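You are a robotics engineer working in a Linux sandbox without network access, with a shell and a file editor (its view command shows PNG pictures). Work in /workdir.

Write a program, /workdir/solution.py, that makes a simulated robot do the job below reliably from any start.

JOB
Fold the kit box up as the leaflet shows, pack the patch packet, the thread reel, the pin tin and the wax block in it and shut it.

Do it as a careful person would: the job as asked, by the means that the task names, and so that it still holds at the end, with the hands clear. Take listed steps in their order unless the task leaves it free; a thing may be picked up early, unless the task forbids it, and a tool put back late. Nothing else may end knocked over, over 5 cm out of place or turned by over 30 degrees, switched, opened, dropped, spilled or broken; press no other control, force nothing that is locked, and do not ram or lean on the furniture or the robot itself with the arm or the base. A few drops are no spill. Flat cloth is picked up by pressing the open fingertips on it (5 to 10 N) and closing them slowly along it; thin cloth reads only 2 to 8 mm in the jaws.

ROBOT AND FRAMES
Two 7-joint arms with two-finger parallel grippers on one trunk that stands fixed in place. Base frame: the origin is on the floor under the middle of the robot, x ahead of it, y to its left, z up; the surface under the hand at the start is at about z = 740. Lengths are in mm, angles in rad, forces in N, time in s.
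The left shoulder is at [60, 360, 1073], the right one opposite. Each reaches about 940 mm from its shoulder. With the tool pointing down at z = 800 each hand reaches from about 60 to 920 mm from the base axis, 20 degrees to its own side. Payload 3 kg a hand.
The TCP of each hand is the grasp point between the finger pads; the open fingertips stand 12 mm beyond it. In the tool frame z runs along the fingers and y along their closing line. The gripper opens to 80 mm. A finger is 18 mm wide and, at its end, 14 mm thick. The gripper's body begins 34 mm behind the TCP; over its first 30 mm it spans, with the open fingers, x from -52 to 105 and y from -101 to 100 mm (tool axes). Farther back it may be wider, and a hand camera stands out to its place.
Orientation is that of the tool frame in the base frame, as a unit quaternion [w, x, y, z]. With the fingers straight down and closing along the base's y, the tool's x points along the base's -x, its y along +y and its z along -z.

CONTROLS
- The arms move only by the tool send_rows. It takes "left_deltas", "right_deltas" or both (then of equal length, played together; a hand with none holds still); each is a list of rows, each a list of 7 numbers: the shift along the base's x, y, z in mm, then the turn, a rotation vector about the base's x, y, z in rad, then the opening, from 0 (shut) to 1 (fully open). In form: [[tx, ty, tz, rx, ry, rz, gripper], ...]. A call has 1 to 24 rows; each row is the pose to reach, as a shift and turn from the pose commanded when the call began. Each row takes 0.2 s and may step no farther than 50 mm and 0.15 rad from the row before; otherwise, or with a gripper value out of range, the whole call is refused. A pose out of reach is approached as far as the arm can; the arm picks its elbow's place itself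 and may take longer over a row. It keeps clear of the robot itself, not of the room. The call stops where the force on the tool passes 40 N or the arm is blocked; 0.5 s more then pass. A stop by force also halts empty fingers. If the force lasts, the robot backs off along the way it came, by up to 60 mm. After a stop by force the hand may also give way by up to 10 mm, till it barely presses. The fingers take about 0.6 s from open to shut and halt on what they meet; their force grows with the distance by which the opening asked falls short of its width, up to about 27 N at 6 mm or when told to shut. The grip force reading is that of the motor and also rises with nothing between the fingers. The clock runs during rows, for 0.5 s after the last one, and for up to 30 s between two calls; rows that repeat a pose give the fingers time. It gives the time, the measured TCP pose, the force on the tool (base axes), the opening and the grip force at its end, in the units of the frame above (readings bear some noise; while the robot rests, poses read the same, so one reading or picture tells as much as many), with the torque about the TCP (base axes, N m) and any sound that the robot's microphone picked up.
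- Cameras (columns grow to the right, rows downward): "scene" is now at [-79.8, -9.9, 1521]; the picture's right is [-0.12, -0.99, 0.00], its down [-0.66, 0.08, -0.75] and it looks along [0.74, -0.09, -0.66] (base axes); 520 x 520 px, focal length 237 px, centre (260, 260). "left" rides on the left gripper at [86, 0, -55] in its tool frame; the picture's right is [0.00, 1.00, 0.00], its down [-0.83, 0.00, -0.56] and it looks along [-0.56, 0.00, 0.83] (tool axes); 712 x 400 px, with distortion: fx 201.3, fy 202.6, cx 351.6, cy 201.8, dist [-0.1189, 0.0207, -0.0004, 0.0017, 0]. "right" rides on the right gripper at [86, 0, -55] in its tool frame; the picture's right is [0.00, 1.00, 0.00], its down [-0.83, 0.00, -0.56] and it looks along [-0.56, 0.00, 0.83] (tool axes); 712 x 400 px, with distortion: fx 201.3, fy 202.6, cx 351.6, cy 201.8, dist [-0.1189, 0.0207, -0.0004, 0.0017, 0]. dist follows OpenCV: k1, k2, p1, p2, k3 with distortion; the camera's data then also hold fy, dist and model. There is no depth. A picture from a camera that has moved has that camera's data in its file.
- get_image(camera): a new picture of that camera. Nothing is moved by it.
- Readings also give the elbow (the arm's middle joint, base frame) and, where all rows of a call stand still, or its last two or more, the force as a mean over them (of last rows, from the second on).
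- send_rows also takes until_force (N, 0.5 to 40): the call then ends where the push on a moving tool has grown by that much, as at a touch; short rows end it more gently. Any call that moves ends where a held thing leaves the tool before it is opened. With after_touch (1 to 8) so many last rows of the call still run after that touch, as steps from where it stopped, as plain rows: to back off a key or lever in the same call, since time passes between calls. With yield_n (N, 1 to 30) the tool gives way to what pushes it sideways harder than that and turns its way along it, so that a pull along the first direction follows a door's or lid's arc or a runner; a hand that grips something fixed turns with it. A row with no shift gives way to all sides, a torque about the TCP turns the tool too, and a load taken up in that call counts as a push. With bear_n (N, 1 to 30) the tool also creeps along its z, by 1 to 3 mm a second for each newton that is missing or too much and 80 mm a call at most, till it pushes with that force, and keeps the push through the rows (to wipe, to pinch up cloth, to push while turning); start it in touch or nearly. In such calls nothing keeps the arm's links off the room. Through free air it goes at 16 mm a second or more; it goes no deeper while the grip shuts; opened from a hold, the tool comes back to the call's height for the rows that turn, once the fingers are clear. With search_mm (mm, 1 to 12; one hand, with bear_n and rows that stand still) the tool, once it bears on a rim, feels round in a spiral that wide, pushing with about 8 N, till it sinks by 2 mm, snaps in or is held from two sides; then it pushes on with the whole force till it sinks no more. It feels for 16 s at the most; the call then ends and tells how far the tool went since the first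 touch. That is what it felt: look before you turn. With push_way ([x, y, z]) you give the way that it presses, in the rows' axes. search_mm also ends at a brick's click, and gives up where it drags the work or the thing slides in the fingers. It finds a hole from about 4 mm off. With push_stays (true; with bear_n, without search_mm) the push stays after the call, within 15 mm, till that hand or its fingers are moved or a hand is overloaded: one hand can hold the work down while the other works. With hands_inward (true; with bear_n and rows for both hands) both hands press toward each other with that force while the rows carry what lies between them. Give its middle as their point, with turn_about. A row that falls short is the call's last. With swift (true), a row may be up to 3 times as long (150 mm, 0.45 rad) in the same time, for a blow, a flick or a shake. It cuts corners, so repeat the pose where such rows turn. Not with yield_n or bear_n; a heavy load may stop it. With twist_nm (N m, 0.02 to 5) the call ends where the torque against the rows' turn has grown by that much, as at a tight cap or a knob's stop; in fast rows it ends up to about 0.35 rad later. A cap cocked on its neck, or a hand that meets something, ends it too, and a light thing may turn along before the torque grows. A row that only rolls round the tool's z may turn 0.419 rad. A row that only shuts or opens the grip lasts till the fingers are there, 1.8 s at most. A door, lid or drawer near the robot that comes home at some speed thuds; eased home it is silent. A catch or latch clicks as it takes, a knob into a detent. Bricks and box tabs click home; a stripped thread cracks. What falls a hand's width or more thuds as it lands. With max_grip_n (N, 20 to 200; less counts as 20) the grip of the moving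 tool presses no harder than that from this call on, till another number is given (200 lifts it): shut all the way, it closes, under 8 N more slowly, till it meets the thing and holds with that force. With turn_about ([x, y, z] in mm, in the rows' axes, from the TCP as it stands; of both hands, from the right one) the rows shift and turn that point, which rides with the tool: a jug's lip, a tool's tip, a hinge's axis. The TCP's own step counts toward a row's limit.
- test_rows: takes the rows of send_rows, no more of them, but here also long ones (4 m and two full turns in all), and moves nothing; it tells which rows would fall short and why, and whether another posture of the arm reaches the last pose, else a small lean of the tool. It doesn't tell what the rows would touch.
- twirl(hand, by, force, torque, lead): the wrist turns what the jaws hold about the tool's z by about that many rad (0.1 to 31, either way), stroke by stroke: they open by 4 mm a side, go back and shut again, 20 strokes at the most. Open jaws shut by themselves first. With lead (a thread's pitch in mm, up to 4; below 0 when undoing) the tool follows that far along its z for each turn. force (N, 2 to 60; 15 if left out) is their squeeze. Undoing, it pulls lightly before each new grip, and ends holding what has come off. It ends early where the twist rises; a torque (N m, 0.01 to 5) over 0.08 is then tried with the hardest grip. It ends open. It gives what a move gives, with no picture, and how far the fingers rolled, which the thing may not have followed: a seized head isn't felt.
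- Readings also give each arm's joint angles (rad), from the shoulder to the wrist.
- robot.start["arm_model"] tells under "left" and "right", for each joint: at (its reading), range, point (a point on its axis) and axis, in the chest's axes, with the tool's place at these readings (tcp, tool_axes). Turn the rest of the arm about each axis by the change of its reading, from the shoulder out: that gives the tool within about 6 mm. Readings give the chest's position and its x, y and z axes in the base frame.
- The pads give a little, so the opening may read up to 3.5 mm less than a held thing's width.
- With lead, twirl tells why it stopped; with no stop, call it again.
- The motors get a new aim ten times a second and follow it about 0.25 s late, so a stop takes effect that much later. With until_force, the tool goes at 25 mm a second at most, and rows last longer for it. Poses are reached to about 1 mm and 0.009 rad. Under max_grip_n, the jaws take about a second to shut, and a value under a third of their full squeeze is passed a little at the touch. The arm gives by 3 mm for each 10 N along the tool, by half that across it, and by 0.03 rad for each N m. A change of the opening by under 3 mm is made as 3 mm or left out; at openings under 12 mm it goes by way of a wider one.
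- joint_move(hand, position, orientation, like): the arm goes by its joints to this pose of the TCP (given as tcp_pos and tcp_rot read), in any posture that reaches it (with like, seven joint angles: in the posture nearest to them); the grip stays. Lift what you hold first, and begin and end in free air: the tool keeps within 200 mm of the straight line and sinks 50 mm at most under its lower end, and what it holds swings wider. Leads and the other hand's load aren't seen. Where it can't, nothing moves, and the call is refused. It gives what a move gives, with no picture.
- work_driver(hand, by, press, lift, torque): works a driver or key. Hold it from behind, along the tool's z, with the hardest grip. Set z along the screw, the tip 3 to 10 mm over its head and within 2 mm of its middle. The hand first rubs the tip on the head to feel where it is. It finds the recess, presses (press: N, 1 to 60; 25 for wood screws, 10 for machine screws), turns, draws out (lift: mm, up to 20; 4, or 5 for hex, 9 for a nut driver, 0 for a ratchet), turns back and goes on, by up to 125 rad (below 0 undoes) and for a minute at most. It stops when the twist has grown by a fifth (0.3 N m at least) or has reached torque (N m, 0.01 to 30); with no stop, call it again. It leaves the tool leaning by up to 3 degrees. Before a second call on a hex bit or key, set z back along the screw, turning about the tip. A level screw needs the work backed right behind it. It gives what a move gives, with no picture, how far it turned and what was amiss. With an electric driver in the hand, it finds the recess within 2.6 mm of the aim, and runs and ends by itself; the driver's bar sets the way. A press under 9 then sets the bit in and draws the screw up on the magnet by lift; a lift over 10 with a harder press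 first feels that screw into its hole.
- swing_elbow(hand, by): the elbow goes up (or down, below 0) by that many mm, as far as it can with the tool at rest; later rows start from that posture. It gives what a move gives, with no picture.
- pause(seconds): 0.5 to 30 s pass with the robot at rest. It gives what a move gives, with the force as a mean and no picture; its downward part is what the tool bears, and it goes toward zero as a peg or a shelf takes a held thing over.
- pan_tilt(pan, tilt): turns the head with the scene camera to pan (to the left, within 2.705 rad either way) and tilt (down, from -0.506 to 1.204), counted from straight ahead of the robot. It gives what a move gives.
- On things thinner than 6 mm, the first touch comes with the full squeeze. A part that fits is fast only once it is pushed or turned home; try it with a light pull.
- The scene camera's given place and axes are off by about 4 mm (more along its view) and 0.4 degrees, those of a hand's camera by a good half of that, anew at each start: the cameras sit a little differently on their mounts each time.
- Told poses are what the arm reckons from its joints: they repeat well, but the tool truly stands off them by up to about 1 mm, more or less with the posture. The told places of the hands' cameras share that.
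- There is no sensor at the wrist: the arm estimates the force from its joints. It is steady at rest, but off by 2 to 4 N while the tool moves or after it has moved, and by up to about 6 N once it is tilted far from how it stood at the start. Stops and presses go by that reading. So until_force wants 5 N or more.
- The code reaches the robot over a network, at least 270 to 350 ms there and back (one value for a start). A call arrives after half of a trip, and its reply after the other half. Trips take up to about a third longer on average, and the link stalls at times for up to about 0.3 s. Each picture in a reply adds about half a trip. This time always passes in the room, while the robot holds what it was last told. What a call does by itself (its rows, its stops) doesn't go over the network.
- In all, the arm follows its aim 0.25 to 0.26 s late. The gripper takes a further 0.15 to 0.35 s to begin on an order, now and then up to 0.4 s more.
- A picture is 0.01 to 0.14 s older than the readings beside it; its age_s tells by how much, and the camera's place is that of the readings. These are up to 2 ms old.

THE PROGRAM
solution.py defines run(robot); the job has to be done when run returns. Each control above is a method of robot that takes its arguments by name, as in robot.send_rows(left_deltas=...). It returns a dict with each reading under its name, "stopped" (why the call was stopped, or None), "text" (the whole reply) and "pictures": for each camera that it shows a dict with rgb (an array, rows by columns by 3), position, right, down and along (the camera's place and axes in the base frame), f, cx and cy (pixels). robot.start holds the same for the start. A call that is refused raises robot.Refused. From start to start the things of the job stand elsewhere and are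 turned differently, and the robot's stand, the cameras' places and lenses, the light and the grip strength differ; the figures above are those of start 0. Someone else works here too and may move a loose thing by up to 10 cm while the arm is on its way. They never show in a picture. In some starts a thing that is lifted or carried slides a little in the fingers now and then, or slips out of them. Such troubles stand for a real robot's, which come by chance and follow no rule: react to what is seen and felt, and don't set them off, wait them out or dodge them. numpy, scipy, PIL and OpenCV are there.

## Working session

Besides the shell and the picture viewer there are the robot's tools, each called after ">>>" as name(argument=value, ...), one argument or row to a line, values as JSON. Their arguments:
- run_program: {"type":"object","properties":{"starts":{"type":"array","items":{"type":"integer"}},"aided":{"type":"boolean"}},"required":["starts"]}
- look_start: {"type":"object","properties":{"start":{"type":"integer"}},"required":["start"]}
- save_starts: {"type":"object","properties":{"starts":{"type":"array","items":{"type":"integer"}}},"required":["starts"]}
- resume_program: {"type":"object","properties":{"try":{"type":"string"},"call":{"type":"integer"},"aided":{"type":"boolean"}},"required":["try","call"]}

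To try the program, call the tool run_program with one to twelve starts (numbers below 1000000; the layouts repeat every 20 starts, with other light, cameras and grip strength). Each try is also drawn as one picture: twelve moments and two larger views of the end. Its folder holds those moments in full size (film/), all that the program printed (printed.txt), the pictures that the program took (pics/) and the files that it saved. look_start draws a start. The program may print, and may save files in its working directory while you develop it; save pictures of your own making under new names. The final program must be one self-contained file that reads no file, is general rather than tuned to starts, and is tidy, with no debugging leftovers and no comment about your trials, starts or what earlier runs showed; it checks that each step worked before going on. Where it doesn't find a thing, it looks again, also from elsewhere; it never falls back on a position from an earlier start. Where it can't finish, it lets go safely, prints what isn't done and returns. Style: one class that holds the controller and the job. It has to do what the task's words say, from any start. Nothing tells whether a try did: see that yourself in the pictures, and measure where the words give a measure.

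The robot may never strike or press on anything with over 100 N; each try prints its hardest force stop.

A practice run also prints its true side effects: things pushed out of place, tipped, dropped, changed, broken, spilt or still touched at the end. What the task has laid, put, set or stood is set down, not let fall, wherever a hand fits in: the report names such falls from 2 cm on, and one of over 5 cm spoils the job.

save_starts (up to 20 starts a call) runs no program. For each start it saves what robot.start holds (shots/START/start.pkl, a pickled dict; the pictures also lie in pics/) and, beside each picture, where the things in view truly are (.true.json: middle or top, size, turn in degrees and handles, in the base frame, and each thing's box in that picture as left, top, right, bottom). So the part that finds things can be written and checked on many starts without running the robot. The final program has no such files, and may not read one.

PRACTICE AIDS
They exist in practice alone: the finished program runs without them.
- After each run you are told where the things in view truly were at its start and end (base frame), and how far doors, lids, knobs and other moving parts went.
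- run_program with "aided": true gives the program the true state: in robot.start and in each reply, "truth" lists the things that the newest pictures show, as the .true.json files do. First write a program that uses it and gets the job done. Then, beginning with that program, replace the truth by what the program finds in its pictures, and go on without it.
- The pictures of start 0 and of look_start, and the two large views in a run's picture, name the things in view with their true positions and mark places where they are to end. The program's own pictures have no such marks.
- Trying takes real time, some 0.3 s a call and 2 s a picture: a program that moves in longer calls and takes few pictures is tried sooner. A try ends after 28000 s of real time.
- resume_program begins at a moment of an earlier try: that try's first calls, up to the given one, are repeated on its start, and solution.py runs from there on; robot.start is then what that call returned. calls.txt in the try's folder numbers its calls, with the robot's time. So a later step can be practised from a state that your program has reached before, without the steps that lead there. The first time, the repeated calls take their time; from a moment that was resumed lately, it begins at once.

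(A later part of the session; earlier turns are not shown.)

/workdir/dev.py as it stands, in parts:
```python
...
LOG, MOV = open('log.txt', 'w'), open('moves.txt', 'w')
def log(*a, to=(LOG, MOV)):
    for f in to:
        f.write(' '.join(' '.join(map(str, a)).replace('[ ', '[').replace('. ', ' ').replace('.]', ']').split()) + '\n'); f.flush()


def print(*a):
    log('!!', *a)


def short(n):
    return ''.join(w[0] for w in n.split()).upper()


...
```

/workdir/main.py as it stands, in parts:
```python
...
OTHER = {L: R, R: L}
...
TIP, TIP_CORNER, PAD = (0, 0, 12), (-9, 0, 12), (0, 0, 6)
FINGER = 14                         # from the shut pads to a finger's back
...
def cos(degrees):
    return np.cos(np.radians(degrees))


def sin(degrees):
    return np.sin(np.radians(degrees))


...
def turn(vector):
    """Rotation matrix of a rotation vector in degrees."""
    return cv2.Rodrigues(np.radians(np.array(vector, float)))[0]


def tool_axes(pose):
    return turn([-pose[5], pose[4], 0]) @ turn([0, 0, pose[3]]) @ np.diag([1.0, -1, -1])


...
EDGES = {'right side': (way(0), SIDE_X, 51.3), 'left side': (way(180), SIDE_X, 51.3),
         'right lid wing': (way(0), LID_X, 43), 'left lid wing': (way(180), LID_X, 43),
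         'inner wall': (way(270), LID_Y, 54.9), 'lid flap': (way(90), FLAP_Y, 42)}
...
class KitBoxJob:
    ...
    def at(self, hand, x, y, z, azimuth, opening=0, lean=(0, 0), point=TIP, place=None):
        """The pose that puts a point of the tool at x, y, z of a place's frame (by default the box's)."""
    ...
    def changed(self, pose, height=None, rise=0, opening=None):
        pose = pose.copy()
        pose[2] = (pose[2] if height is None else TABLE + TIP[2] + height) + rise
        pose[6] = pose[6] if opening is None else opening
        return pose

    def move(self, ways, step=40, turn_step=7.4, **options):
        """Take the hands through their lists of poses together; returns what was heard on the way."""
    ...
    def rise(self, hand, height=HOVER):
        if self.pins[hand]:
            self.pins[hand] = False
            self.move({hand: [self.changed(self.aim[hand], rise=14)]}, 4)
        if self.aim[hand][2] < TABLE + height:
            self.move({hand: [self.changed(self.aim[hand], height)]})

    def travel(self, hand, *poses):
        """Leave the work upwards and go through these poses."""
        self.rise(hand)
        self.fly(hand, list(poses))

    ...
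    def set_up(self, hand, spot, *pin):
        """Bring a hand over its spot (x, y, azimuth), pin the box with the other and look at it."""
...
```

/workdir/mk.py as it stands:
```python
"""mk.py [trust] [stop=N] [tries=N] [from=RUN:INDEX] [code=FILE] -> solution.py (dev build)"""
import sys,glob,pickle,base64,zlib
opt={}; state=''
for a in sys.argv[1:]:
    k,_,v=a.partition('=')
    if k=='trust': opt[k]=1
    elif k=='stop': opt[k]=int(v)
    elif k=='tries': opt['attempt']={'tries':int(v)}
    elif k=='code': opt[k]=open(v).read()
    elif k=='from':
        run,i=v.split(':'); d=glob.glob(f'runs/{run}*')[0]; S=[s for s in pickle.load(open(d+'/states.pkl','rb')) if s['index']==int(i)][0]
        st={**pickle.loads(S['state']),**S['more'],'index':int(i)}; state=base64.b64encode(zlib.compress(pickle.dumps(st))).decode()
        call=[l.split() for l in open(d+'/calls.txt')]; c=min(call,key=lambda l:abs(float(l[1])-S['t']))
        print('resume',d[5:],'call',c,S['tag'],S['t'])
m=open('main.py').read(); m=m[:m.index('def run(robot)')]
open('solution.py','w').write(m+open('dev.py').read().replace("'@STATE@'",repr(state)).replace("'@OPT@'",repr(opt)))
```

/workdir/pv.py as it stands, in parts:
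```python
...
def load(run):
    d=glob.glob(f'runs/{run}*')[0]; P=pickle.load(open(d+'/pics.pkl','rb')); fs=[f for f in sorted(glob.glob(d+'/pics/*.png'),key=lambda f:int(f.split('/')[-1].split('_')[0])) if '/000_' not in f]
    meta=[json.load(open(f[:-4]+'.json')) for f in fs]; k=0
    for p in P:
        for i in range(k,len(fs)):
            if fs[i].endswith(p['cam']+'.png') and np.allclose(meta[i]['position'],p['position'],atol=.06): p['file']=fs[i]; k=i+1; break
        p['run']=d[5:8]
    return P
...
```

>>> resume_program(
  try="045_start7",
  call=210,
  aided=true,
)

```text
start 7: the program ran to its end; ended at 521 s after 25 calls; force stops 0; side effects: none; picture: runs/046_start7/film.png
truly, at the start (base frame, mm): kit box middle [437.0, -201.0, 741.0], turned -179.0 degrees; patch packet middle [705.0, 141.0, 750.0], turned 144.0 degrees; kit box inside top [437.0, -203.0, 743.0], turned -179.0 degrees; thread reel middle [605.0, 13.0, 754.0], turned -72.0 degrees; pin tin middle [690.0, 5.0, 749.0], turned -85.0 degrees; wax block middle [612.0, 253.0, 749.0], turned -32.0 degrees; folded teal t-shirt middle [444.0, 436.0, 791.0], turned -90.0 degrees; folded teal t-shirt middle [446.0, 442.0, 771.0], turned -89.0 degrees; folded teal t-shirt middle [434.0, 436.0, 750.0], turned -91.0 degrees; kit box left side middle [549.0, -198.0, 741.0], turned to 0.0 degrees (shut 90.0, open 0.0); kit box left front ear middle [546.0, -91.0, 741.0], turned to -0.0 degrees (shut 90.0, open 0.0); kit box front wall middle [434.0, -94.0, 741.0], turned to -0.0 degrees (shut 90.0, open 0.0); kit box wall top middle [434.0, -65.0, 741.0], turned to -0.0 degrees (shut 90.0, open 0.0); kit box inner wall middle [433.0, -36.0, 741.0], turned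 to -0.0 degrees (shut 90.0, open 0.0); kit box left back ear middle [551.0, -305.0, 741.0], turned to 0.0 degrees (shut 90.0, open 0.0); kit box back wall middle [439.0, -308.0, 741.0], turned to -0.0 degrees (shut 90.0, open 0.0)
truly, at the end (base frame, mm): kit box middle [503.0, -133.0, 742.0], turned 179.0 degrees; patch packet middle [705.0, 141.0, 750.0], turned 144.0 degrees; kit box inside top [503.0, -135.0, 743.0], turned 179.0 degrees; thread reel middle [521.0, 220.0, 754.0], turned -73.0 degrees; pin tin middle [741.0, 20.0, 749.0], turned 4.0 degrees; wax block middle [612.0, 253.0, 749.0], turned -32.0 degrees; kit box left back ear middle [605.0, -235.0, 768.0], turned to -38.1 degrees (shut 90.0, open 0.0); kit box back wall middle [502.0, -240.0, 742.0], turned to -0.0 degrees (shut 90.0, open 0.0); kit box left side middle [589.0, -134.0, 767.0], turned to 91.8 degrees (shut 90.0, open 0.0); kit box inner wall middle [505.0, 32.0, 743.0], turned to 0.9 degrees (shut 90.0, open 0.0); kit box wall top middle [505.0, 3.0, 742.0], turned to 0.8 degrees (shut 90.0, open 0.0); kit box lid middle [501.0, -342.0, 741.0], turned to 0.0 degrees (shut 90.0, open 0.0); kit box left lid wing middle [602.0, -347.0, 742.0], turned to 0.1 degrees (shut 90.0, open 0.0); kit box front wall middle [504.0, -26.0, 742.0], turned to 0.5 degrees (shut 90.0, open 0.0); kit box right front ear middle [447.0, -52.0, 766.0], turned to 85.9 degrees (shut 90.0, open 0.0); kit box right back ear middle [398.0, -232.0, 767.0], turned to -38.6 degrees (shut 90.0, open 0.0)
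truly, parts that move: kit box left side turns from 90 (shut) to 0 (open) degrees: 0 at the start, 0 to 157.6 on the way, 91.8 at the end; kit box left front ear turns from 90 (shut) to 0 (open) degrees: -0 at the start, -68 to 159.9 on the way, 84.1 at the end; kit box front wall turns from 90 (shut) to 0 (open) degrees: -0 at the start, -0.1 to 0.5 on the way, 0.5 at the end; kit box wall top turns from 90 (shut) to 0 (open) degrees: -0 at the start, -0 to 0.8 on the way, 0.8 at the end; kit box inner wall turns from 90 (shut) to 0 (open) degrees: -0 at the start, -0 to 0.9 on the way, 0.9 at the end; kit box left back ear turns from 90 (shut) to 0 (open) degrees: 0 at the start, -67.9 to 0 on the way, -38.1 at the end; kit box back wall turns from 90 (shut) to 0 (open) degrees: -0 at the start, -0.1 to 0.1 on the way, -0 at the end; kit box lid turns from 90 (shut) to 0 (open) degrees: 0 at the start, 0 to 0 on the way, 0 at the end
```

```bash
cd /workdir && ./G 046 '^#9' '^#10' | cut -c1-200 | head -40; echo; ./G 045_start7 '^#9' 'p42 IW' | grep lift_edge | cut -c1-200; echo;  ./G 045_start2 '^#9' 'IW [0-9]' | grep -E 'lift_edge|box' | cut -c1-200
```

```text
#9 t=467 fold_front
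468.5 set_up:373 r[1.2 165.4 9.2] e[0 0.4 -0.4] F[-1 -1 0] w79.6 | [503 -134 179] RBE-39 LBE-38 RFE86 RS91 LFE84
470.0 set_up:373 r[1.4 165.2 104.1] e[0.2 0.2 -0.9] F[-1 -1 -1] w79.6 | 
471.9 set_up:373 r[-1.4 336.6 149.7] e[0.4 0.6 -0.3] F[-0 -2 -1] w79.6 | LS92
475.6 set_up:375 l[19.9 -220.6 129.8] e[-0.3 -1 -0.2] F[1 -1 1] w0.0 | 
477.6 stand_by:325 l[22.7 -400.4 150.5] e[-0.6 -0.9 0.5] F[-0 0 0] w0.0 | 
stand_by left 4.8s elbow 47 [-1.4 0.8 1.6 2.5 -1.1 1 0.9] [0.8 0.4 0.7 -0.2 -0 -0.1]
482.3 set_up:378 l[20.1 -219.7 129.3] e[-0.1 0 -0.7] F[-0 -0 2] w0.0 | 
p0 box [-1.3 -0.1 0.2] 0.88
488.8 stand_by:325 r[-21.4 277.7 149.4] e[-0.4 -0.3 -0.6] F[-1 -1 0] w79.6 | 
490.0 stand_by:325 r[-21.3 275.6 149.5] e[0.5 0.1 -0.5] F[-1 1 -1] w79.6 | 
stand_by right 7.7s elbow 67 [-1.6 1.2 1.6 2.4 -1.3 1.3 -2.4] [-0.5 -0 -0.5 -0.1 -0 0]
491.9 pin:356 r[-54.4 94.8 104.2] e[-0.5 -0.2 -0.8] F[-0 -0 0] w79.6 | 
493.8 pin:357 r[-53.3 94.8 11.2] e[0.7 -0.1 -0.8] F[0 -0 0] w79.6 | 
497.3 pin:361 r[-54 95.1 3.1] e[0 0.1 5.9] F[4 2 15] w79.6 | 
498.6 pin:364 r[-54.1 95.1 3] e[-0.1 0.1 8.9] F[6 4 23] w79.6 | 
elb 46/78
p1 box [-1.9 -0.3 -0.1] 0.85
501.0 lift_edge:991 l[20.4 -212.8 14.4] e[1 0.4 0.4] F[0 0 2] w0.0 r[-54.2 95 3] e[-0.2 0 8.9] F[6 4 23] w79.6 | 
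505.1 lift_edge:992 l[20 -207.5 -0.2] e[0.6 -0.3 0.5] F[1 -2 2] w0.0 r[-54.3 94.9 3] e[-0.3 -0.1 8.9] F[5 3 22] w79.6 | 
510.0 lift_edge:997 l[20.5 -167.6 47.4] e[0 -0.3 0.6] F[1 0 -0] w0.0 r[-54.7 94.5 3.2] e[-1.6 -1 9.1] F[-1 2 22] w79.6 | [504 -132 179]
511.9 lift_edge:999 l[20.5 -217.3 46.9] e[0.1 -0.6 0.1] F[0 1 0] w0.0 r[-54.7 94.5 3.2] e[-1.6 -2.4 9.1] F[-2 -2 20] w79.6 | 
513.2 lift_edge:1000 l[20.6 -216.6 104.9] e[0.2 0.1 -0.1] F[1 -0 0] w0.0 r[-54.7 94.6 3.2] e[-1.6 -2.4 9.1] F[-2 -1 20] w79.6 | 
514.5 lift_edge:1000 l[20.6 -210.4 130.8] e[0.2 -0.2 0.8] F[-0 -1 1] w0.0 r[-54.7 94.5 3.2] e[-1.6 -2.4 9.1] F[-2 -3 20] w79.6 | 
p2 box [-0.7 6.7 0.3] 0.68
p2 IW -0/0.9
!! fold_front : the inner wall stands at 1 degrees
517.2 let_go:1305 l[20.9 -210.5 150.3] e[0.5 -0.3 0.3] F[-1 -1 1] w0.0 r[-54.7 94.5 3.2] e[-1.6 -2.4 9.1] F[-2 -3 20] w79.6 | 
519.2 let_go:1305 r[-54.1 96.3 13.9] e[-0.1 0.3 -0.2] F[-1 1 -0] w79.6 | [503 -133 179]
520.8 let_go:1307 r[-53.9 95.6 129.8] e[0.1 -0.4 -0.2] F[-0 -0 -0] w79.6 | 
[503 -133 179] LBE-38 LS92 RFE86 RBE-39

511.0 lift_edge:991 l[20.6 -213.3 13.9] e[1 0.3 -0.1] F[1 1 1] w0.0 r[-54.5 95.1 3] e[-0.2 0.2 8.1] F[2 3 21] w79.7 | 
515.3 lift_edge:992 l[19.9 -207.6 0.1] e[0.3 -0 0.8] F[2 0 3] w0.0 r[-54.6 95 3] e[-0.3 0.1 8.1] F[2 3 21] w79.7 | 
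520.2 lift_edge:997 l[18 -170.4 47.7] e[0.4 -0.5 0.9] F[1 -5 3] w0.0 r[-52.8 95.7 3] e[-1.2 1.4 8.1] F[1 8 21] w79.2 | [503 -134 180] IW50 WT18
522.1 lift_edge:999 l[17.8 -219.2 47] e[1 0.2 0.2] F[-1 -0 1] w0.0 r[-52.8 95.7 3] e[-1.2 -0.1 8.1] F[1 5 20] w79.2 | IW22 WT4
524.2 lift_edge:1000 l[16.4 -219.5 105.2] e[-0.4 -0.1 0.2] F[0 -2 -0] w0.0 r[-52.9 95.7 3] e[-1.2 -0.1 8.1] F[1 3 20] w79.2 | 
525.3 lift_edge:1000 l[16.6 -213.1 129.7] e[-0.3 -0.2 -0.3] F[-1 -0 -0] w0.0 r[-52.8 95.7 3] e[-1.2 -0.1 8.1] F[0 3 20] w79.2 | 

p35 box [0.5 -0.3 0] 0.89
p36 box [-0.8 -0.4 -0.1] 0.89
445.6 lift_edge:991 l[19.1 -213.2 14] e[0.9 -0.1 0] F[1 -0 2] w0.0 r[-54.9 95.4 2.9] e[-0.3 0.1 8.5] F[2 2 25] w79.6 | 
449.7 lift_edge:992 l[18.3 -207.3 0.6] e[0 -0.2 1.3] F[-1 -1 3] w0.0 r[-55 95.3 2.9] e[-0.4 -0 8.5] F[2 2 25] w79.6 | 
454.5 lift_edge:997 l[19.7 -167.4 47.2] e[0.4 -0.2 0.4] F[-0 -1 2] w0.0 r[-55.3 94.7 3.1] e[-1.7 -1 8.7] F[1 -0 25] w79.6 | [502 -133 179]
456.4 lift_edge:999 l[20 -216.9 47.2] e[0.9 -0.2 0.4] F[1 1 1] w0.0 r[-55.3 94.7 3.1] e[-1.7 -2.5 8.7] F[-1 -4 23] w79.6 | 
457.6 lift_edge:1000 l[19.3 -216.8 104.7] e[0.2 -0.1 -0.3] F[-1 -0 1] w0.0 r[-55.3 94.7 3.1] e[-1.7 -2.5 8.7] F[-1 -5 22] w79.6 | 
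458.6 lift_edge:1000 l[19.3 -210.7 129.9] e[0.1 -0.6 -0.1] F[-1 -1 1] w0.0 r[-55.3 94.7 3.1] e[-1.7 -2.5 8.7] F[-1 -5 23] w79.6 | 
p37 box [-0.2 7.1 0.1] 0.66
```

```bash
cd /workdir && cat > c1.py <<'E'
def lift(job, seg, z0=-0.7):
    self=job; hand=L; panel='inner wall'; spot=(18,0); azimuth=0
    out, crease, length = EDGES[panel]
    other = OTHER[hand]
    pinning = self.aim[other].copy()
    against = np.array([*(turn([0, 0, self.box[2]])[:2, :2] @ out), 0, 0, 0, 0, 0])
    def edge(angle, bite, z=z0):
        return self.at(hand, *(out * (crease + length * cos(angle) + FINGER - bite) + spot), z + length * sin(angle), azimuth)
    self.travel(hand, edge(0, -12, 90), edge(0, -12, 14))
    self.move({hand: [edge(0, -8, 4)] + [edge(0, -6, z) for z in (2.4, 1.6, 1.2, 0.9, 0.6, 0.3, 0, -0.3, z0)]}, 2)
    swing = [(0, bite) for bite in np.arange(-4.5, 4.6, 1.5)] + [(0, 7), (2, 10), (5, 12), (9, 12), (13, 12), (18, 12), (24, 12), (30, 12), (36, 11), (42, 10), (48, 8), (54, 7), (60, 6)]
    shares = [max(0, bite - 3) / 2 for _, bite in swing]
    A=[edge(angle, bite - share) for (angle, bite), share in zip(swing, shares)]; B=[pinning + against * share for share in shares]
    for a,b in zip(seg,seg[1:]):
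        self.move({hand:A[a:b],other:B[a:b]})
        log(swing[b-1],[ (short(t['name'][8:]),t['now']) for t in self.robot.last if t['name'][8:] in ('inner wall','wall top','front wall')],to=[MOV])
    self.move({hand: [edge(60, bite) for bite in (0, -6, -16, -30, -45)], other: [pinning]})
job.set_up(L, (18, -220, 0), -55, 95, 180, 80)
lift(job,[0,3,5,7,8,9,10,11,12,13,14,20])
E
python3 mk.py trust tries=1 code=c1.py from=045_start7:9
```

```text
resume 045_start7 call ['210', '474.0', 's', 'send_rows'] fold_front  474.0
```

>>> resume_program(
  try="045_start7",
  call=210,
  aided=true,
)

```text
start 7: the program ran to its end; ended at 522 s after 29 calls; force stops 0; side effects: kit box is still touched; kit box lid is still touched; picture: runs/047_start7/film.png
truly, at the start (base frame, mm): kit box middle [437.0, -201.0, 741.0], turned -179.0 degrees; patch packet middle [705.0, 141.0, 750.0], turned 144.0 degrees; kit box inside top [437.0, -203.0, 743.0], turned -179.0 degrees; thread reel middle [605.0, 13.0, 754.0], turned -72.0 degrees; pin tin middle [690.0, 5.0, 749.0], turned -85.0 degrees; wax block middle [612.0, 253.0, 749.0], turned -32.0 degrees; folded teal t-shirt middle [444.0, 436.0, 791.0], turned -90.0 degrees; folded teal t-shirt middle [446.0, 442.0, 771.0], turned -89.0 degrees; folded teal t-shirt middle [434.0, 436.0, 750.0], turned -91.0 degrees; kit box left side middle [549.0, -198.0, 741.0], turned to 0.0 degrees (shut 90.0, open 0.0); kit box left front ear middle [546.0, -91.0, 741.0], turned to -0.0 degrees (shut 90.0, open 0.0); kit box front wall middle [434.0, -94.0, 741.0], turned to -0.0 degrees (shut 90.0, open 0.0); kit box wall top middle [434.0, -65.0, 741.0], turned to -0.0 degrees (shut 90.0, open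 0.0); kit box inner wall middle [433.0, -36.0, 741.0], turned to -0.0 degrees (shut 90.0, open 0.0); kit box left back ear middle [551.0, -305.0, 741.0], turned to 0.0 degrees (shut 90.0, open 0.0); kit box back wall middle [439.0, -308.0, 741.0], turned to -0.0 degrees (shut 90.0, open 0.0)
truly, at the end (base frame, mm): kit box middle [504.0, -132.0, 742.0], turned 179.0 degrees; patch packet middle [705.0, 141.0, 750.0], turned 144.0 degrees; kit box inside top [504.0, -134.0, 743.0], turned 179.0 degrees; thread reel middle [521.0, 220.0, 754.0], turned -73.0 degrees; pin tin middle [741.0, 20.0, 749.0], turned 4.0 degrees; wax block middle [612.0, 253.0, 749.0], turned -32.0 degrees; kit box left back ear middle [607.0, -234.0, 768.0], turned to -38.1 degrees (shut 90.0, open 0.0); kit box back wall middle [503.0, -239.0, 741.0], turned to -0.0 degrees (shut 90.0, open 0.0); kit box inner wall middle [506.0, 33.0, 743.0], turned to 1.0 degrees (shut 90.0, open 0.0); kit box wall top middle [506.0, 4.0, 742.0], turned to 0.8 degrees (shut 90.0, open 0.0); kit box left side middle [590.0, -133.0, 767.0], turned to 91.8 degrees (shut 90.0, open 0.0); kit box front wall middle [506.0, -25.0, 742.0], turned to 0.5 degrees (shut 90.0, open 0.0); kit box lid middle [502.0, -341.0, 741.0], turned to 0.0 degrees (shut 90.0, open 0.0); kit box left lid wing middle [604.0, -345.0, 742.0], turned to 0.1 degrees (shut 90.0, open 0.0); kit box right front ear middle [448.0, -51.0, 767.0], turned to 85.9 degrees (shut 90.0, open 0.0); kit box right back ear middle [399.0, -231.0, 767.0], turned to -38.6 degrees (shut 90.0, open 0.0)
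truly, parts that move: kit box left side turns from 90 (shut) to 0 (open) degrees: 0 at the start, 0 to 91.9 on the way, 91.8 at the end; kit box left front ear turns from 90 (shut) to 0 (open) degrees: -0 at the start, -0 to 84.1 on the way, 84.1 at the end; kit box front wall turns from 90 (shut) to 0 (open) degrees: -0 at the start, -0 to 1.6 on the way, 0.5 at the end; kit box wall top turns from 90 (shut) to 0 (open) degrees: -0 at the start, -0 to 2.4 on the way, 0.8 at the end; kit box inner wall turns from 90 (shut) to 0 (open) degrees: -0 at the start, -0 to 2.3 on the way, 1 at the end; kit box left back ear turns from 90 (shut) to 0 (open) degrees: 0 at the start, -38.1 to 0 on the way, -38.1 at the end; kit box back wall turns from 90 (shut) to 0 (open) degrees: -0 at the start, -0 to -0 on the way, -0 at the end; kit box lid turns from 90 (shut) to 0 (open) degrees: 0 at the start, 0 to 0 on the way, 0 at the end
```

```bash
cd /workdir && ./G 047 'p1 box' | cut -c1-200
```

```text
p1 box [-1.2 -0.1 -0.1] 0.88
501.2 lift:99 l[19.5 -212.9 14.7] e[0.6 0.5 0.7] F[-0 1 1] w0.0 r[-54.2 95.5 2.9] e[-0.4 -0.2 9.3] F[6 5 26] w79.6 | [503 -134 179] LBE-38 LS92 RFE86 LFE84
505.3 lift:109 l[18.9 -207.8 -0.1] e[0 -0.4 0.6] F[1 -1 2] w0.0 r[-54.3 95.4 2.9] e[-0.5 -0.3 9.3] F[5 5 25] w79.6 | 
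506.8 lift:159 l[19.4 -203.9 0.3] e[0.5 -1 1] F[2 -2 4] w0.0 r[-54.3 95.3 2.9] e[-0.5 -0.4 9.3] F[5 5 25] w79.6 | 
(0, np.float64(-1.5)) [('IW', 0.1), ('WT', 0.2), ('FW', -0.0)]
508.2 lift:159 l[19 -201.7 0] e[0.1 -1.7 0.7] F[1 -6 5] w0.0 r[-54.4 95.3 2.9] e[-0.6 -0.4 9.3] F[5 5 24] w79.6 | 
(0, np.float64(1.5)) [('IW', 0.1), ('WT', 0.2), ('FW', -0.0)]
509.6 lift:159 l[19 -201.4 0] e[0.1 -3.6 0.7] F[2 -11 7] w0.0 r[-54.4 95.3 2.9] e[-0.6 0.4 9.3] F[5 5 24] w79.6 | 
(0, np.float64(4.5)) [('IW', 0.1), ('WT', 0.2), ('FW', -0.0)]
510.7 lift:159 l[18.9 -201.2 0] e[0 -4.7 0.7] F[3 -14 7] w0.0 r[-54.4 95.3 2.9] e[-0.6 1.6 9.3] F[6 9 26] w79.6 | 
(0, 7) [('IW', 0.1), ('WT', 0.2), ('FW', 0.0)]
511.9 lift:159 l[20.1 -200.7 0.1] e[0.2 -5.7 -1.1] F[2 -15 3] w0.0 r[-53.5 95.2 3] e[-0.7 3 9.4] F[7 13 26] w79.6 | [504 -134 179]
(2, 10) [('IW', 0.1), ('WT', 0.2), ('FW', 0.0)]
513.0 lift:159 l[20.1 -200.5 2.4] e[0.2 -6.7 -1.7] F[3 -17 2] w0.0 r[-53.8 95.3 3] e[-1 4.1 9.4] F[5 15 26] w79.6 | 
(5, 12) [('IW', 0.1), ('WT', 0.3), ('FW', 1.1)]
514.1 lift:159 l[20.2 -198.4 6.9] e[0.3 -5.1 -1] F[1 -12 3] w0.0 r[-53.9 95.3 3] e[-1.1 4.1 9.4] F[4 15 26] w79.6 | IW2 WT2
(9, 12) [('IW', 2.3), ('WT', 2.4), ('FW', 1.6)]
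515.3 lift:159 l[20.8 -190.4 12.3] e[1 0.1 0.7] F[1 -0 2] w0.0 r[-54 95.4 3.1] e[-1.2 2.2 9.5] F[2 10 26] w79.6 | [504 -132 179]
(13, 12) [('IW', 1.0), ('WT', 0.8), ('FW', 0.5)]
516.4 lift:159 l[19.6 -189.6 16.6] e[-0.3 -0.4 0.3] F[1 0 1] w0.0 r[-54.1 95.2 3.1] e[-1.3 2 9.5] F[1 9 25] w79.6 | 
(18, 12) [('IW', 1.0), ('WT', 0.8), ('FW', 0.5)]
517.5 lift:159 l[19.9 -187 21.8] e[0.1 0.2 0.2] F[0 -0 2] w0.0 r[-54.1 95 3.1] e[-1.3 1.8 9.5] F[1 9 25] w79.6 | 
(24, 12) [('IW', 1.0), ('WT', 0.8), ('FW', 0.5)]
519.7 lift:159 l[20.3 -167.4 48] e[0.4 0.1 1.2] F[2 -1 2] w0.0 r[-54.1 94.9 3.1] e[-1.3 -1.3 9.5] F[-0 2 24] w79.6 | 
(60, 6) [('IW', 1.0), ('WT', 0.8), ('FW', 0.5)]
521.6 lift:179 l[20 -217.2 47.4] e[0.2 -0.2 0.6] F[0 -1 -0] w0.0 r[-54.2 94.8 3.1] e[-1.3 -2.8 9.5] F[-1 -2 22] w79.6 | RBE-39
```

```bash
cd /workdir && ./G 045_start16 '^#4' '^#5' | grep -E 'lift_edge|!!|box|elb|pin:' | cut -c1-230; echo; ./G 044_start16 '^#4' '^#5' | grep -E 'lift_edge|!!' | cut -c1-230; python3 - <<'E'
import pickle,numpy as np
np.set_printoptions(precision=2,suppress=True,linewidth=200)
for s in pickle.load(open('runs/045_start16/sends.pkl','rb')):
    if 'lift_edge' in s['where']: print(round(s['t'],1),s['where'][:14],np.array(s['q']['right']),s['m']['right'][:6],s['stop'])
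E
```

```text
#4 t=105 turn_box
stand_by right 7.4s elbow 48 [-2 0.8 1.6 2.6 -1.1 1 -1.7] [0.4 -0.1 0.1 0.1 -0 0]
p15 box [0.1 1.7 0.4] 0.99
stand_by left 8.6s elbow 49 [-0.7 0.9 1.4 2.2 -1 1.1 -1.3] [-0 -0 0.2 0.1 -0 -0]
132.4 pin:356 l[-26 -47.3 105] e[-0.3 -0.8 0] F[0 -0 2] w0.0 | 
134.1 pin:357 l[-25.2 -46.3 11.6] e[0.5 0.3 -0.4] F[1 2 1] w0.0 | 
137.5 pin:361 l[-26.1 -46.6 3.2] e[-0.4 -0.1 6] F[1 -5 15] w0.0 | 
138.8 pin:364 l[-26.1 -46.5 3.2] e[-0.3 0 9.8] F[1 -9 24] w0.0 | 
elb 69/42
p16 box [-0.2 1.3 0.4] 0.97
141.0 lift_edge:991 l[-26.6 -46.9 3.2] e[-0.3 0.4 9.8] F[2 -8 24] w0.0 r[162.1 43.8 14.1] e[-0.3 -0.2 0.1] F[1 0 1] w0.0 | [520 -173 -146]
145.1 lift_edge:992 l[-26.6 -46.8 3.2] e[-0.3 0.5 9.8] F[-0 -7 23] w0.0 r[156 43.2 -0.1] e[-0.3 -0.7 0.6] F[2 -1 -1] w0.0 | 
146.7 lift_edge:997 l[-26.4 -46.9 3.4] e[-1.6 0.5 10] F[1 0 2] w0.0 r[152.8 44 -0.1] e[32.6 0.2 -43.8] F[1 2 -1] w0.0 stopped in row 5 (right hand): the force on the tool passed its limit at 49 N | 
!! turn_box : stopped in row 5 (right hand): the force on the tool passed its limit at 49 N
p17 box [0.1 2 -0.5] 0.99
stand_by left 2.4s elbow 48 [-0.7 0.9 1.3 2.2 -1 1 -1.3] [0.7 0.1 -0.4 -0 0 -0.1]
162.0 pin:356 l[-28.3 -46.4 104.4] e[-1.7 -0.1 -0.6] F[1 -2 0] w0.0 | 
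163.7 pin:357 l[-26.9 -46.3 11.6] e[-0.3 0 -0.4] F[2 0 2] w0.0 | 
167.1 pin:361 l[-27.7 -46.3 3] e[-1.1 -0 5.7] F[2 -6 15] w0.0 | 
168.6 pin:364 l[-27.6 -46.1 3] e[-1 0.1 9.9] F[1 -9 24] w0.0 | 
elb 68/41
p18 box [0.1 1.9 -0.5] 0.98
170.8 lift_edge:991 l[-28 -45.5 3.2] e[-1.4 0.8 10.1] F[2 -8 24] w0.0 r[163.1 41.5 14.1] e[0 -0.7 0.1] F[0 0 -0] w0.0 | 
174.9 lift_edge:992 l[-27.7 -46.8 3.2] e[-1.4 0.9 10.1] F[2 -6 23] w0.0 r[157.4 41.2 0] e[0.1 0.4 0.7] F[2 0 3] w0.0 | [522 -173 -145]
176.4 lift_edge:997 l[-28.2 -46.3 3.4] e[-2.5 0.9 10.3] F[1 -0 2] w0.0 r[154.1 41.7 0.2] e[33.7 -0 -43.5] F[2 -0 1] w0.0 stopped in row 4 (right hand): the force on the tool passed its limit at 40 N | [521 -173 -145]
!! turn_box : stopped in row 4 (right hand): the force on the tool passed its limit at 40 N

138.1 lift_edge:958 l[-25.6 -46.2 3.2] e[0.1 0.8 10.4] F[0 -8 21] w0.0 r[162.1 44 14.1] e[-0.3 -0.4 0.1] F[1 0 -0] w0.0 | [520 -173 -146]
141.1 lift_edge:959 l[-25.3 -46.1 3.4] e[0.5 0.9 10.6] F[1 -0 -0] w0.0 r[156.9 44.2 0.2] e[0.6 -0.1 0.9] F[2 -2 -1] w9.9 stopped in row 10 (right hand): the force on the tool passed its limit at 40 N | 
!! turn_box : stopped in row 10 (right hand): the force on the tool passed its limit at 40 N
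163.1 lift_edge:958 l[-25.9 -46.7 3.3] e[-0.5 0.8 10.6] F[0 -12 24] w0.0 r[162.9 42.7 13.6] e[0.3 -0.9 -0.4] F[1 1 0] w0.0 | [521 -174 -146]
165.9 lift_edge:959 l[-25.6 -46.7 3.6] e[-0.2 0.8 10.9] F[1 -3 0] w0.0 r[158.3 43.7 0.2] e[1.7 0.2 0.9] F[-1 -1 2] w0.0 stopped in row 10 (right hand): the force on the tool passed its limit at 40 N | 
!! turn_box : stopped in row 10 (right hand): the force on the tool passed its limit at 40 N
141.0 lift_edge:991< [-1.22  0.74  1.06  2.66 -1.49  0.64 -0.99] [ 410.1  -300.    766.1   304.31   -0.      0.  ] None
145.1 lift_edge:992< [-1.16  0.79  1.    2.63 -1.54  0.64 -0.96] [ 414.8  -296.1   751.9   304.21   -0.1     0.05] None
146.7 lift_edge:997< [-1.16  0.79  1.01  2.62 -1.53  0.64 -0.96] [ 417.9  -294.9   751.9   304.21   -0.      0.  ] stopped in row 5 (right hand): the force on the tool passed its limit at 49 N (the readings are from after the stop); the commanded pose is now the measured one
170.8 lift_edge:991< [-1.19  0.71  1.03  2.66 -1.47  0.6  -1.01] [ 411.2  -299.5   766.1   304.82    0.05    0.1 ] None
174.9 lift_edge:992< [-1.13  0.75  0.98  2.62 -1.51  0.61 -0.97] [ 416.7  -297.    752.    304.72    0.05    0.1 ] None
176.4 lift_edge:997< [-1.12  0.75  0.98  2.62 -1.51  0.61 -0.98] [ 418.7  -295.5   752.2   304.72    0.05    0.1 ] stopped in row 4 (right hand): the force on the tool passed its limit at 40 N (the readings are from after the stop); the commanded pose is now the measured one
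```

```bash
cd /workdir && python3 - <<'E'
import pickle,numpy as np
s=pickle.load(open('shots/16/start.pkl','rb'))
for j in s['arm_model']['right']['joints'] if isinstance(s['arm_model']['right'],dict) and 'joints' in s['arm_model']['right'] else [s['arm_model']['right']]: print(j)
E
python3 pv.py 045_start16 15,16 2 .7
```

```text
{'at': [0.11956, -0.00942, 0.10996, 2.2061, 0.00192, 0.94387, 0.22881], 'range': [[-2.86234, 2.86234], [-1.72788, 1.72788], [-2.86234, 2.86234], [0.10472, 3.03687], [-2.86234, 2.86234], [-0.57596, 3.12414], [-3.64774, 2.07694]], 'point': [[60.0, -360.0, 0.0], [60.0, -360.0, 0.0], [57.0, -360.4, 316.0], [137.4, -341.6, 316.8], [487.5, -260.0, 158.7], [487.5, -260.0, 158.7], [573.3, -240.0, 51.8]], 'axis': [[0.0, 0.0, 1.0], [-0.1193, 0.9929, 0.0], [-0.0094, -0.0011, 1.0], [-0.2275, 0.9738, -0.001], [0.7894, 0.1838, -0.5858], [-0.2264, 0.974, 0.0005], [0.0009, 0.0007, -1.0]], 'slides': [False, False, False, False, False, False, False], 'tcp': [573.4, -239.9, -48.2], 'tool_axes': [[-1.0, 0.0004, -0.0009], [0.0004, 1.0, 0.0007], [0.0009, 0.0007, -1.0]]}
```

View /workdir/v/a.png

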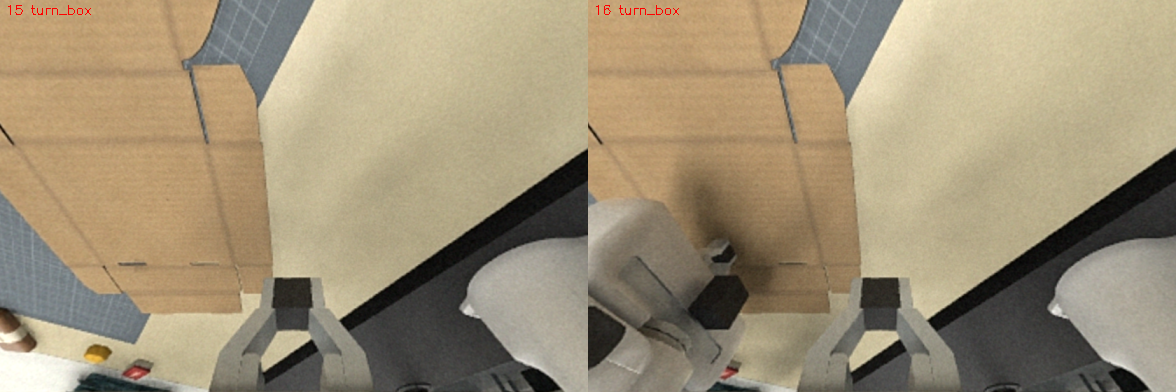

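```bash
cd /workdir && cat > c1.py <<'E'
self=job
def tryit(name,f):
    try: f()
    except RuntimeError as e: log('STOP',name,str(e)[:80])
self.set_up(R, (165, 45, 90), -25, -45, 180)
self.rise(L)
def p(x,z): return self.at(R,x,45,z,90)
self.travel(R,p(175,90),p(175,14))
for z0,dx in ((0.6,1.5),(0.2,1.5),(-0.2,1.5),(-0.7,1.5),(-0.7,0.7),(-0.7,-1.5),(-2,1.5)):
    log('z0',z0,dx)
    self.move({R:[p(175,4)]},4)
    tryit('down',lambda:self.move({R:[p(175,z) for z in [2.4,1.6]+list(np.arange(1.2,z0-.01,-.3))+[z0]]},2))
    tryit('along',lambda:self.move({R:[p(175-dx*k,z0) for k in range(1,8)]},2))
    self.move({R:[self.changed(self.aim[R],rise=4)]},2)
E
python3 mk.py trust tries=1 code=c1.py from=045_start16:4
```

```text
resume 045_start16 call ['53', '104.9', 's', 'send_rows'] turn_box  104.9
```

>>> resume_program(
  try="045_start16",
  call=53,
  aided=true,
)

```text
start 16: the program ran to its end; ended at 140 s after 15 calls; force stops 0; side effects: none; picture: runs/048_start16/film.png
truly, at the start (base frame, mm): kit box middle [520.0, -172.0, 741.0], turned -146.0 degrees; patch packet middle [400.0, 95.0, 750.0], turned 79.0 degrees; kit box inside top [521.0, -174.0, 743.0], turned -146.0 degrees; thread reel middle [778.0, 104.0, 754.0], turned 102.0 degrees; pin tin middle [535.0, 119.0, 749.0], turned -164.0 degrees; wax block middle [520.0, 212.0, 749.0], turned -26.0 degrees; kit box back wall middle [581.0, -261.0, 741.0], turned to -0.0 degrees (shut 90.0, open 0.0); kit box left back ear middle [673.0, -197.0, 741.0], turned to 0.0 degrees (shut 90.0, open 0.0); kit box right back ear middle [488.0, -324.0, 741.0], turned to 0.0 degrees (shut 90.0, open 0.0); kit box lid middle [638.0, -345.0, 741.0], turned to 0.0 degrees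 (shut 90.0, open 0.0); kit box left side middle [612.0, -109.0, 741.0], turned to 0.0 degrees (shut 90.0, open 0.0); kit box right side middle [427.0, -236.0, 741.0], turned to 0.0 degrees (shut 90.0, open 0.0); kit box left lid wing middle [724.0, -290.0, 741.0], turned to 0.0 degrees (shut 90.0, open 0.0); kit box right lid wing middle [556.0, -405.0, 741.0], turned to 0.0 degrees (shut 90.0, open 0.0); kit box front wall middle [459.0, -84.0, 741.0], turned to -0.0 degrees (shut 90.0, open 0.0); folded teal t-shirt middle [444.0, 436.0, 791.0], turned -90.0 degrees
truly, at the end (base frame, mm): kit box middle [520.0, -173.0, 742.0], turned -146.0 degrees; patch packet middle [660.0, 200.0, 750.0], turned 110.0 degrees; kit box inside top [521.0, -174.0, 743.0], turned -146.0 degrees; thread reel middle [778.0, 104.0, 754.0], turned 102.0 degrees; pin tin middle [440.0, 241.0, 749.0], turned -104.0 degrees; wax block middle [520.0, 212.0, 749.0], turned -26.0 degrees; kit box front wall middle [459.0, -84.0, 742.0], turned to 0.0 degrees (shut 90.0, open 0.0); kit box wall top middle [443.0, -60.0, 742.0], turned to -0.0 degrees (shut 90.0, open 0.0); kit box left side middle [612.0, -109.0, 742.0], turned to 0.0 degrees (shut 90.0, open 0.0); kit box left front ear middle [551.0, -21.0, 742.0], turned to 0.0 degrees (shut 90.0, open 0.0); kit box right side middle [427.0, -236.0, 742.0], turned to 0.0 degrees (shut 90.0, open 0.0); kit box right back ear middle [488.0, -324.0, 742.0], turned to 0.0 degrees (shut 90.0, open 0.0); kit box inner wall middle [427.0, -37.0, 742.0], turned to -0.0 degrees (shut 90.0, open 0.0); kit box right front ear middle [367.0, -147.0, 742.0], turned to 0.0 degrees (shut 90.0, open 0.0); kit box back wall middle [580.0, -261.0,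 742.0], turned to -0.0 degrees (shut 90.0, open 0.0); kit box left back ear middle [672.0, -197.0, 742.0], turned to 0.0 degrees (shut 90.0, open 0.0)
truly, parts that move: kit box back wall turns from 90 (shut) to 0 (open) degrees: -0 at the start, -0 to -0 on the way, -0 at the end; kit box left back ear turns from 90 (shut) to 0 (open) degrees: 0 at the start, 0 to 0 on the way, 0 at the end; kit box right back ear turns from 90 (shut) to 0 (open) degrees: 0 at the start, 0 to 0 on the way, 0 at the end; kit box lid turns from 90 (shut) to 0 (open) degrees: 0 at the start, 0 to 0 on the way, 0 at the end; kit box left side turns from 90 (shut) to 0 (open) degrees: 0 at the start, 0 to 0 on the way, 0 at the end; kit box right side turns from 90 (shut) to 0 (open) degrees: 0 at the start, 0 to 0 on the way, 0 at the end; kit box left lid wing turns from 90 (shut) to 0 (open) degrees: 0 at the start, 0 to 0 on the way, 0 at the end; kit box right lid wing turns from 90 (shut) to 0 (open) degrees: 0 at the start, 0 to 0 on the way, 0 at the end
```

```bash
cd /workdir && ./G 048 'z0 0.6' | cut -c1-170
```

```text
(no output)
```

```bash
cd /workdir && ./G 048; tail -5 runs/048*/moves.txt | cut -c1-200
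```

```text
Traceback (most recent call last):
  File "solution.py", line 1513, in run ;     exec(OPT.get('code', 'job.run()'), globals(), dict(job=job)) ;     ~~~~^^^^^^^^^^^^^^^^^^^^^^^^^^^^^^^^^^^^^^^^^^^^^^^^^^^^^^^^
  File "<string>", line 8, in <module>
  File "<string>", line 7, in p
NameError: name 'self' is not defined
136.2 pin:364<pin:1434 l[-25.6 -45.9 3.2] e[-0.2 0.5 9 ] F[1 -9 20] w0.0 | [520 -172 -146]
elb 69/42
p1 box [-0 1.2 0.4] 0.98
138.5 <module>:6<<module>:75 l[-26.3 -46.9 8 ] e[-0.3 0.3 -0.2] F[0 0 1] w0.0 | [520 -173 -146]
140.0 <module>:6<<module>:75 l[-26.2 -47.4 105 ] e[-0.3 -0.1 0 ] F[-0 -0 -0] w0.0 | [520 -173 -146]
```

```bash
cd /workdir && sed -i "s/exec(OPT.get('code', 'job.run()'), globals(), dict(job=job))/exec(OPT.get('code', 'job.run()'), {**globals(), 'job': job, 'self': job})/" dev.py && python3 mk.py trust tries=1 code=c1.py from=045_start16:4
```

```text
resume 045_start16 call ['53', '104.9', 's', 'send_rows'] turn_box  104.9
```

>>> resume_program(
  try="045_start16",
  call=53,
  aided=true,
)

```text
start 16: the program ran to its end; ended at 191 s after 44 calls; force stops 5, the hardest at 60 N; side effects: none; picture: runs/049_start16/film.png
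truly, at the start (base frame, mm): kit box middle [520.0, -172.0, 741.0], turned -146.0 degrees; patch packet middle [400.0, 95.0, 750.0], turned 79.0 degrees; kit box inside top [521.0, -174.0, 743.0], turned -146.0 degrees; thread reel middle [778.0, 104.0, 754.0], turned 102.0 degrees; pin tin middle [535.0, 119.0, 749.0], turned -164.0 degrees; wax block middle [520.0, 212.0, 749.0], turned -26.0 degrees; kit box back wall middle [581.0, -261.0, 741.0], turned to -0.0 degrees (shut 90.0, open 0.0); kit box left back ear middle [673.0, -197.0, 741.0], turned to 0.0 degrees (shut 90.0, open 0.0); kit box right back ear middle [488.0, -324.0, 741.0], turned to 0.0 degrees (shut 90.0, open 0.0); kit box lid middle [638.0, -345.0, 741.0], turned to 0.0 degrees (shut 90.0, open 0.0); kit box left side middle [612.0, -109.0, 741.0], turned to 0.0 degrees (shut 90.0, open 0.0); kit box right side middle [427.0, -236.0, 741.0], turned to 0.0 degrees (shut 90.0, open 0.0); kit box left lid wing middle [724.0, -290.0, 741.0], turned to 0.0 degrees (shut 90.0, open 0.0); kit box right lid wing middle [556.0, -405.0, 741.0], turned to 0.0 degrees (shut 90.0, open 0.0); kit box front wall middle [459.0, -84.0, 741.0], turned to -0.0 degrees (shut 90.0, open 0.0); folded teal t-shirt middle [444.0, 436.0, 791.0], turned -90.0 degrees
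truly, at the end (base frame, mm): kit box middle [520.0, -172.0, 742.0], turned -146.0 degrees; patch packet middle [660.0, 200.0, 750.0], turned 110.0 degrees; kit box inside top [521.0, -174.0, 743.0], turned -146.0 degrees; thread reel middle [778.0, 104.0, 754.0], turned 102.0 degrees; pin tin middle [440.0, 241.0, 749.0], turned -104.0 degrees; wax block middle [520.0, 212.0, 749.0], turned -26.0 degrees; kit box right side middle [427.0, -236.0, 742.0], turned to 0.0 degrees (shut 90.0, open 0.0); kit box right back ear middle [488.0, -324.0, 742.0], turned to 0.0 degrees (shut 90.0, open 0.0); kit box front wall middle [459.0, -84.0, 742.0], turned to 0.0 degrees (shut 90.0, open 0.0); kit box wall top middle [443.0, -60.0, 742.0], turned to -0.0 degrees (shut 90.0, open 0.0); kit box left side middle [612.0, -109.0, 742.0], turned to 0.0 degrees (shut 90.0, open 0.0); kit box left front ear middle [552.0, -20.0, 742.0], turned to 0.0 degrees (shut 90.0, open 0.0); kit box right front ear middle [367.0, -147.0, 742.0], turned to 0.0 degrees (shut 90.0, open 0.0); kit box inner wall middle [427.0, -37.0, 742.0], turned to -0.0 degrees (shut 90.0, open 0.0); kit box right lid wing middle [556.0, -405.0, 741.0], turned to -0.0 degrees (shut 90.0, open 0.0); kit box back wall middle [581.0, -261.0, 742.0], turned to -0.0 degrees (shut 90.0, open 0.0)
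truly, parts that move: kit box back wall turns from 90 (shut) to 0 (open) degrees: -0 at the start, -0 to -0 on the way, -0 at the end; kit box left back ear turns from 90 (shut) to 0 (open) degrees: 0 at the start, 0 to 0 on the way, 0 at the end; kit box right back ear turns from 90 (shut) to 0 (open) degrees: 0 at the start, 0 to 0 on the way, 0 at the end; kit box lid turns from 90 (shut) to 0 (open) degrees: 0 at the start, 0 to 0 on the way, 0 at the end; kit box left side turns from 90 (shut) to 0 (open) degrees: 0 at the start, 0 to 0 on the way, 0 at the end; kit box right side turns from 90 (shut) to 0 (open) degrees: 0 at the start, 0 to 0 on the way, 0 at the end; kit box left lid wing turns from 90 (shut) to 0 (open) degrees: 0 at the start, 0 to 0 on the way, 0 at the end; kit box right lid wing turns from 90 (shut) to 0 (open) degrees: 0 at the start, 0 to 0 on the way, -0 at the end
```

```bash
cd /workdir && ./G 049 'z0 0.6' | sed -E 's/^[0-9.]+ [^ ]+ //' | cut -c1-150
```

```text
z0 0.6 1.5
r[174.1 44.6 4.2] e[-0.1 -0.2 0.2] F[2 -1 -1] w0.0 | [520 -172 -146]
r[174.4 44.6 1] e[0.2 -0.1 0.4] F[1 -0 -1] w0.0 | 
r[163.7 44.8 0.6] e[0.1 0.1 0] F[1 2 -2] w0.0 | 
r[164.1 45 4.4] e[0.4 0.2 -0.2] F[1 2 -2] w0.0 | 
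z0 0.2 1.5
r[174.1 45 4.4] e[-0 0.2 0.4] F[0 2 -0] w0.0 | 
r[174 45.2 0.4] e[-0.1 0.4 0.2] F[1 1 1] w0.0 | 
r[163.6 44.9 0.2] e[-0.1 0.2 0] F[0 -1 1] w0.0 | 
r[163.7 45.2 3.9] e[0.1 0.5 -0.3] F[1 -1 1] w0.0 | 
z0 -0.2 1.5
r[174.4 44.6 3.9] e[0.2 -0.1 -0.1] F[-0 -0 1] w0.0 | 
r[174.4 44.7 0] e[0.2 -0.1 0.2] F[1 -0 -0] w0.0 | 
r[169.1 44.8 0.7] e[5.4 0.1 0.9] F[0 0 -0] w1.0 stopped in row 6 (right hand): the force on the tool passed its limit at 40 N | 
STOP along stopped in row 6 (right hand): the force on the tool passed its limit at 40 N (t
r[168.9 44.7 4.3] e[-0.2 -0.1 -0.4] F[2 0 0] w0.0 | 
z0 -0.7 1.5
r[174 44.6 3.3] e[-0.2 -0.1 -0.7] F[2 0 1] w0.0 | 
r[174.2 45.1 0.2] e[0 0.3 0.9] F[1 -1 1] w0.0 stopped in row 10 (right hand): the force on the tool passed its limit at 40 N | 
STOP down stopped in row 10 (right hand): the force on the tool passed its limit at 40 N (
r[171.5 44.4 0.1] e[7.8 -0.3 0.8] F[3 0 0] w0.0 stopped in row 4 (right hand): the force on the tool passed its limit at 48 N | 
STOP along stopped in row 4 (right hand): the force on the tool passed its limit at 48 N (t
r[171.2 44.3 4.2] e[-0.2 -0.1 0.1] F[1 -0 0] w0.0 | 
z0 -0.7 0.7
r[174.3 44.8 3.9] e[0.2 -0 -0.1] F[2 -0 0] w0.0 | 
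r[174.3 44.9 0] e[0.1 0.1 0.7] F[2 -1 3] w0.0 | 
r[173.4 44.7 0.2] e[4.1 -0 0.9] F[1 -1 0] w0.0 stopped in row 3 (right hand): the force on the tool passed its limit at 40 N | 
STOP along stopped in row 3 (right hand): the force on the tool passed its limit at 40 N (t
r[173 44.7 4.2] e[-0.3 -0.1 0] F[1 -1 -1] w0.0 | 
z0 -0.7 -1.5
r[174.5 45.3 4.1] e[0.4 0.5 0.1] F[-0 -1 -1] w0.0 | 
r[174.6 45.2 0.1] e[0.4 0.4 0.8] F[2 0 3] w0.0 | 
r[184.2 44.7 0.3] e[-0.5 -0.2 1] F[-2 1 4] w0.3 | 
r[184.8 44.9 3.2] e[0.2 0.1 -0.1] F[1 0 0] w0.0 | 
z0 -2 1.5
r[174 45.4 4.1] e[-0.2 0.6 0.1] F[1 -0 -0] w0.0 | 
r[174.1 44.9 0] e[-0.1 0.2 2] F[2 -0 8] w0.0 | 
r[173.3 44.6 0.3] e[9.6 -0.1 2.3] F[3 -0 -0] w0.0 stopped in row 3 (right hand): the force on the tool passed its limit at 60 N | 
STOP along stopped in row 3 (right hand): the force on the tool passed its limit at 60 N (t
r[173.2 44.8 3.3] e[-0.1 0.2 -1] F[3 -1 -1] w0.0 | 
```

```bash
cd /workdir && python3 - <<'E'
import pickle,glob,numpy as np
from main import *
for d in sorted(glob.glob('runs/04[1-5]*')):
    try: S=pickle.load(open(d+'/sends.pkl','rb'))
    except Exception as e: continue
    o={L:[],R:[]}; l={L:[],R:[]}
    for i,s in enumerate(S):
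        h=s['hands'][0]; m=s['m'][h]; z=(m[:3]+tool_axes(m)@TIP)[2]-740; a=s['aim'][h]; za=(a[:3]+tool_axes(a)@TIP)[2]-740
        if s['where'].startswith('pin') and z<6 and np.abs(m[4:6]).max()<2 and za<-2: o[h].append(round(z,1))
        if s['where'].startswith('lift_edge') and abs(za+.7)<.05 and not s['stop']: l[h].append(round(z,1))
    print(d[5:],'pin L',sorted(map(float,o[L])),'R',sorted(set(map(float,o[R]))),'| table L',list(map(float,l[L])),'R',list(map(float,l[R])))
E
```

```text
042_start10 pin L [] R [] | table L [] R []
043_start10 pin L [] R [] | table L [-0.4, -0.4] R [0.7]
044_start16 pin L [3.1, 3.2, 3.3, 3.3] R [] | table L [] R []
044_start2 pin L [] R [] | table L [] R []
044_start3 pin L [] R [3.1, 3.2, 3.3, 3.4, 3.5, 3.6] | table L [0.0, -0.1, 0.3, 0.1, 0.4] R [0.3]
044_start7 pin L [] R [] | table L [] R []
045_start16 pin L [3.0, 3.0, 3.2, 3.2] R [] | table L [] R [-0.1, 0.0]
045_start17 pin L [] R [3.0, 3.1, 3.2, 3.3, 3.4, 3.5] | table L [0.5, 0.4, 0.5, 0.4, 0.4] R [0.3]
045_start2 pin L [] R [2.8, 2.9, 3.0, 3.1, 3.2] | table L [0.4, 0.4, 0.6, 0.4] R []
045_start7 pin L [] R [2.9, 3.0, 3.1, 3.2] | table L [-0.1, 0.0, 0.1] R []
```

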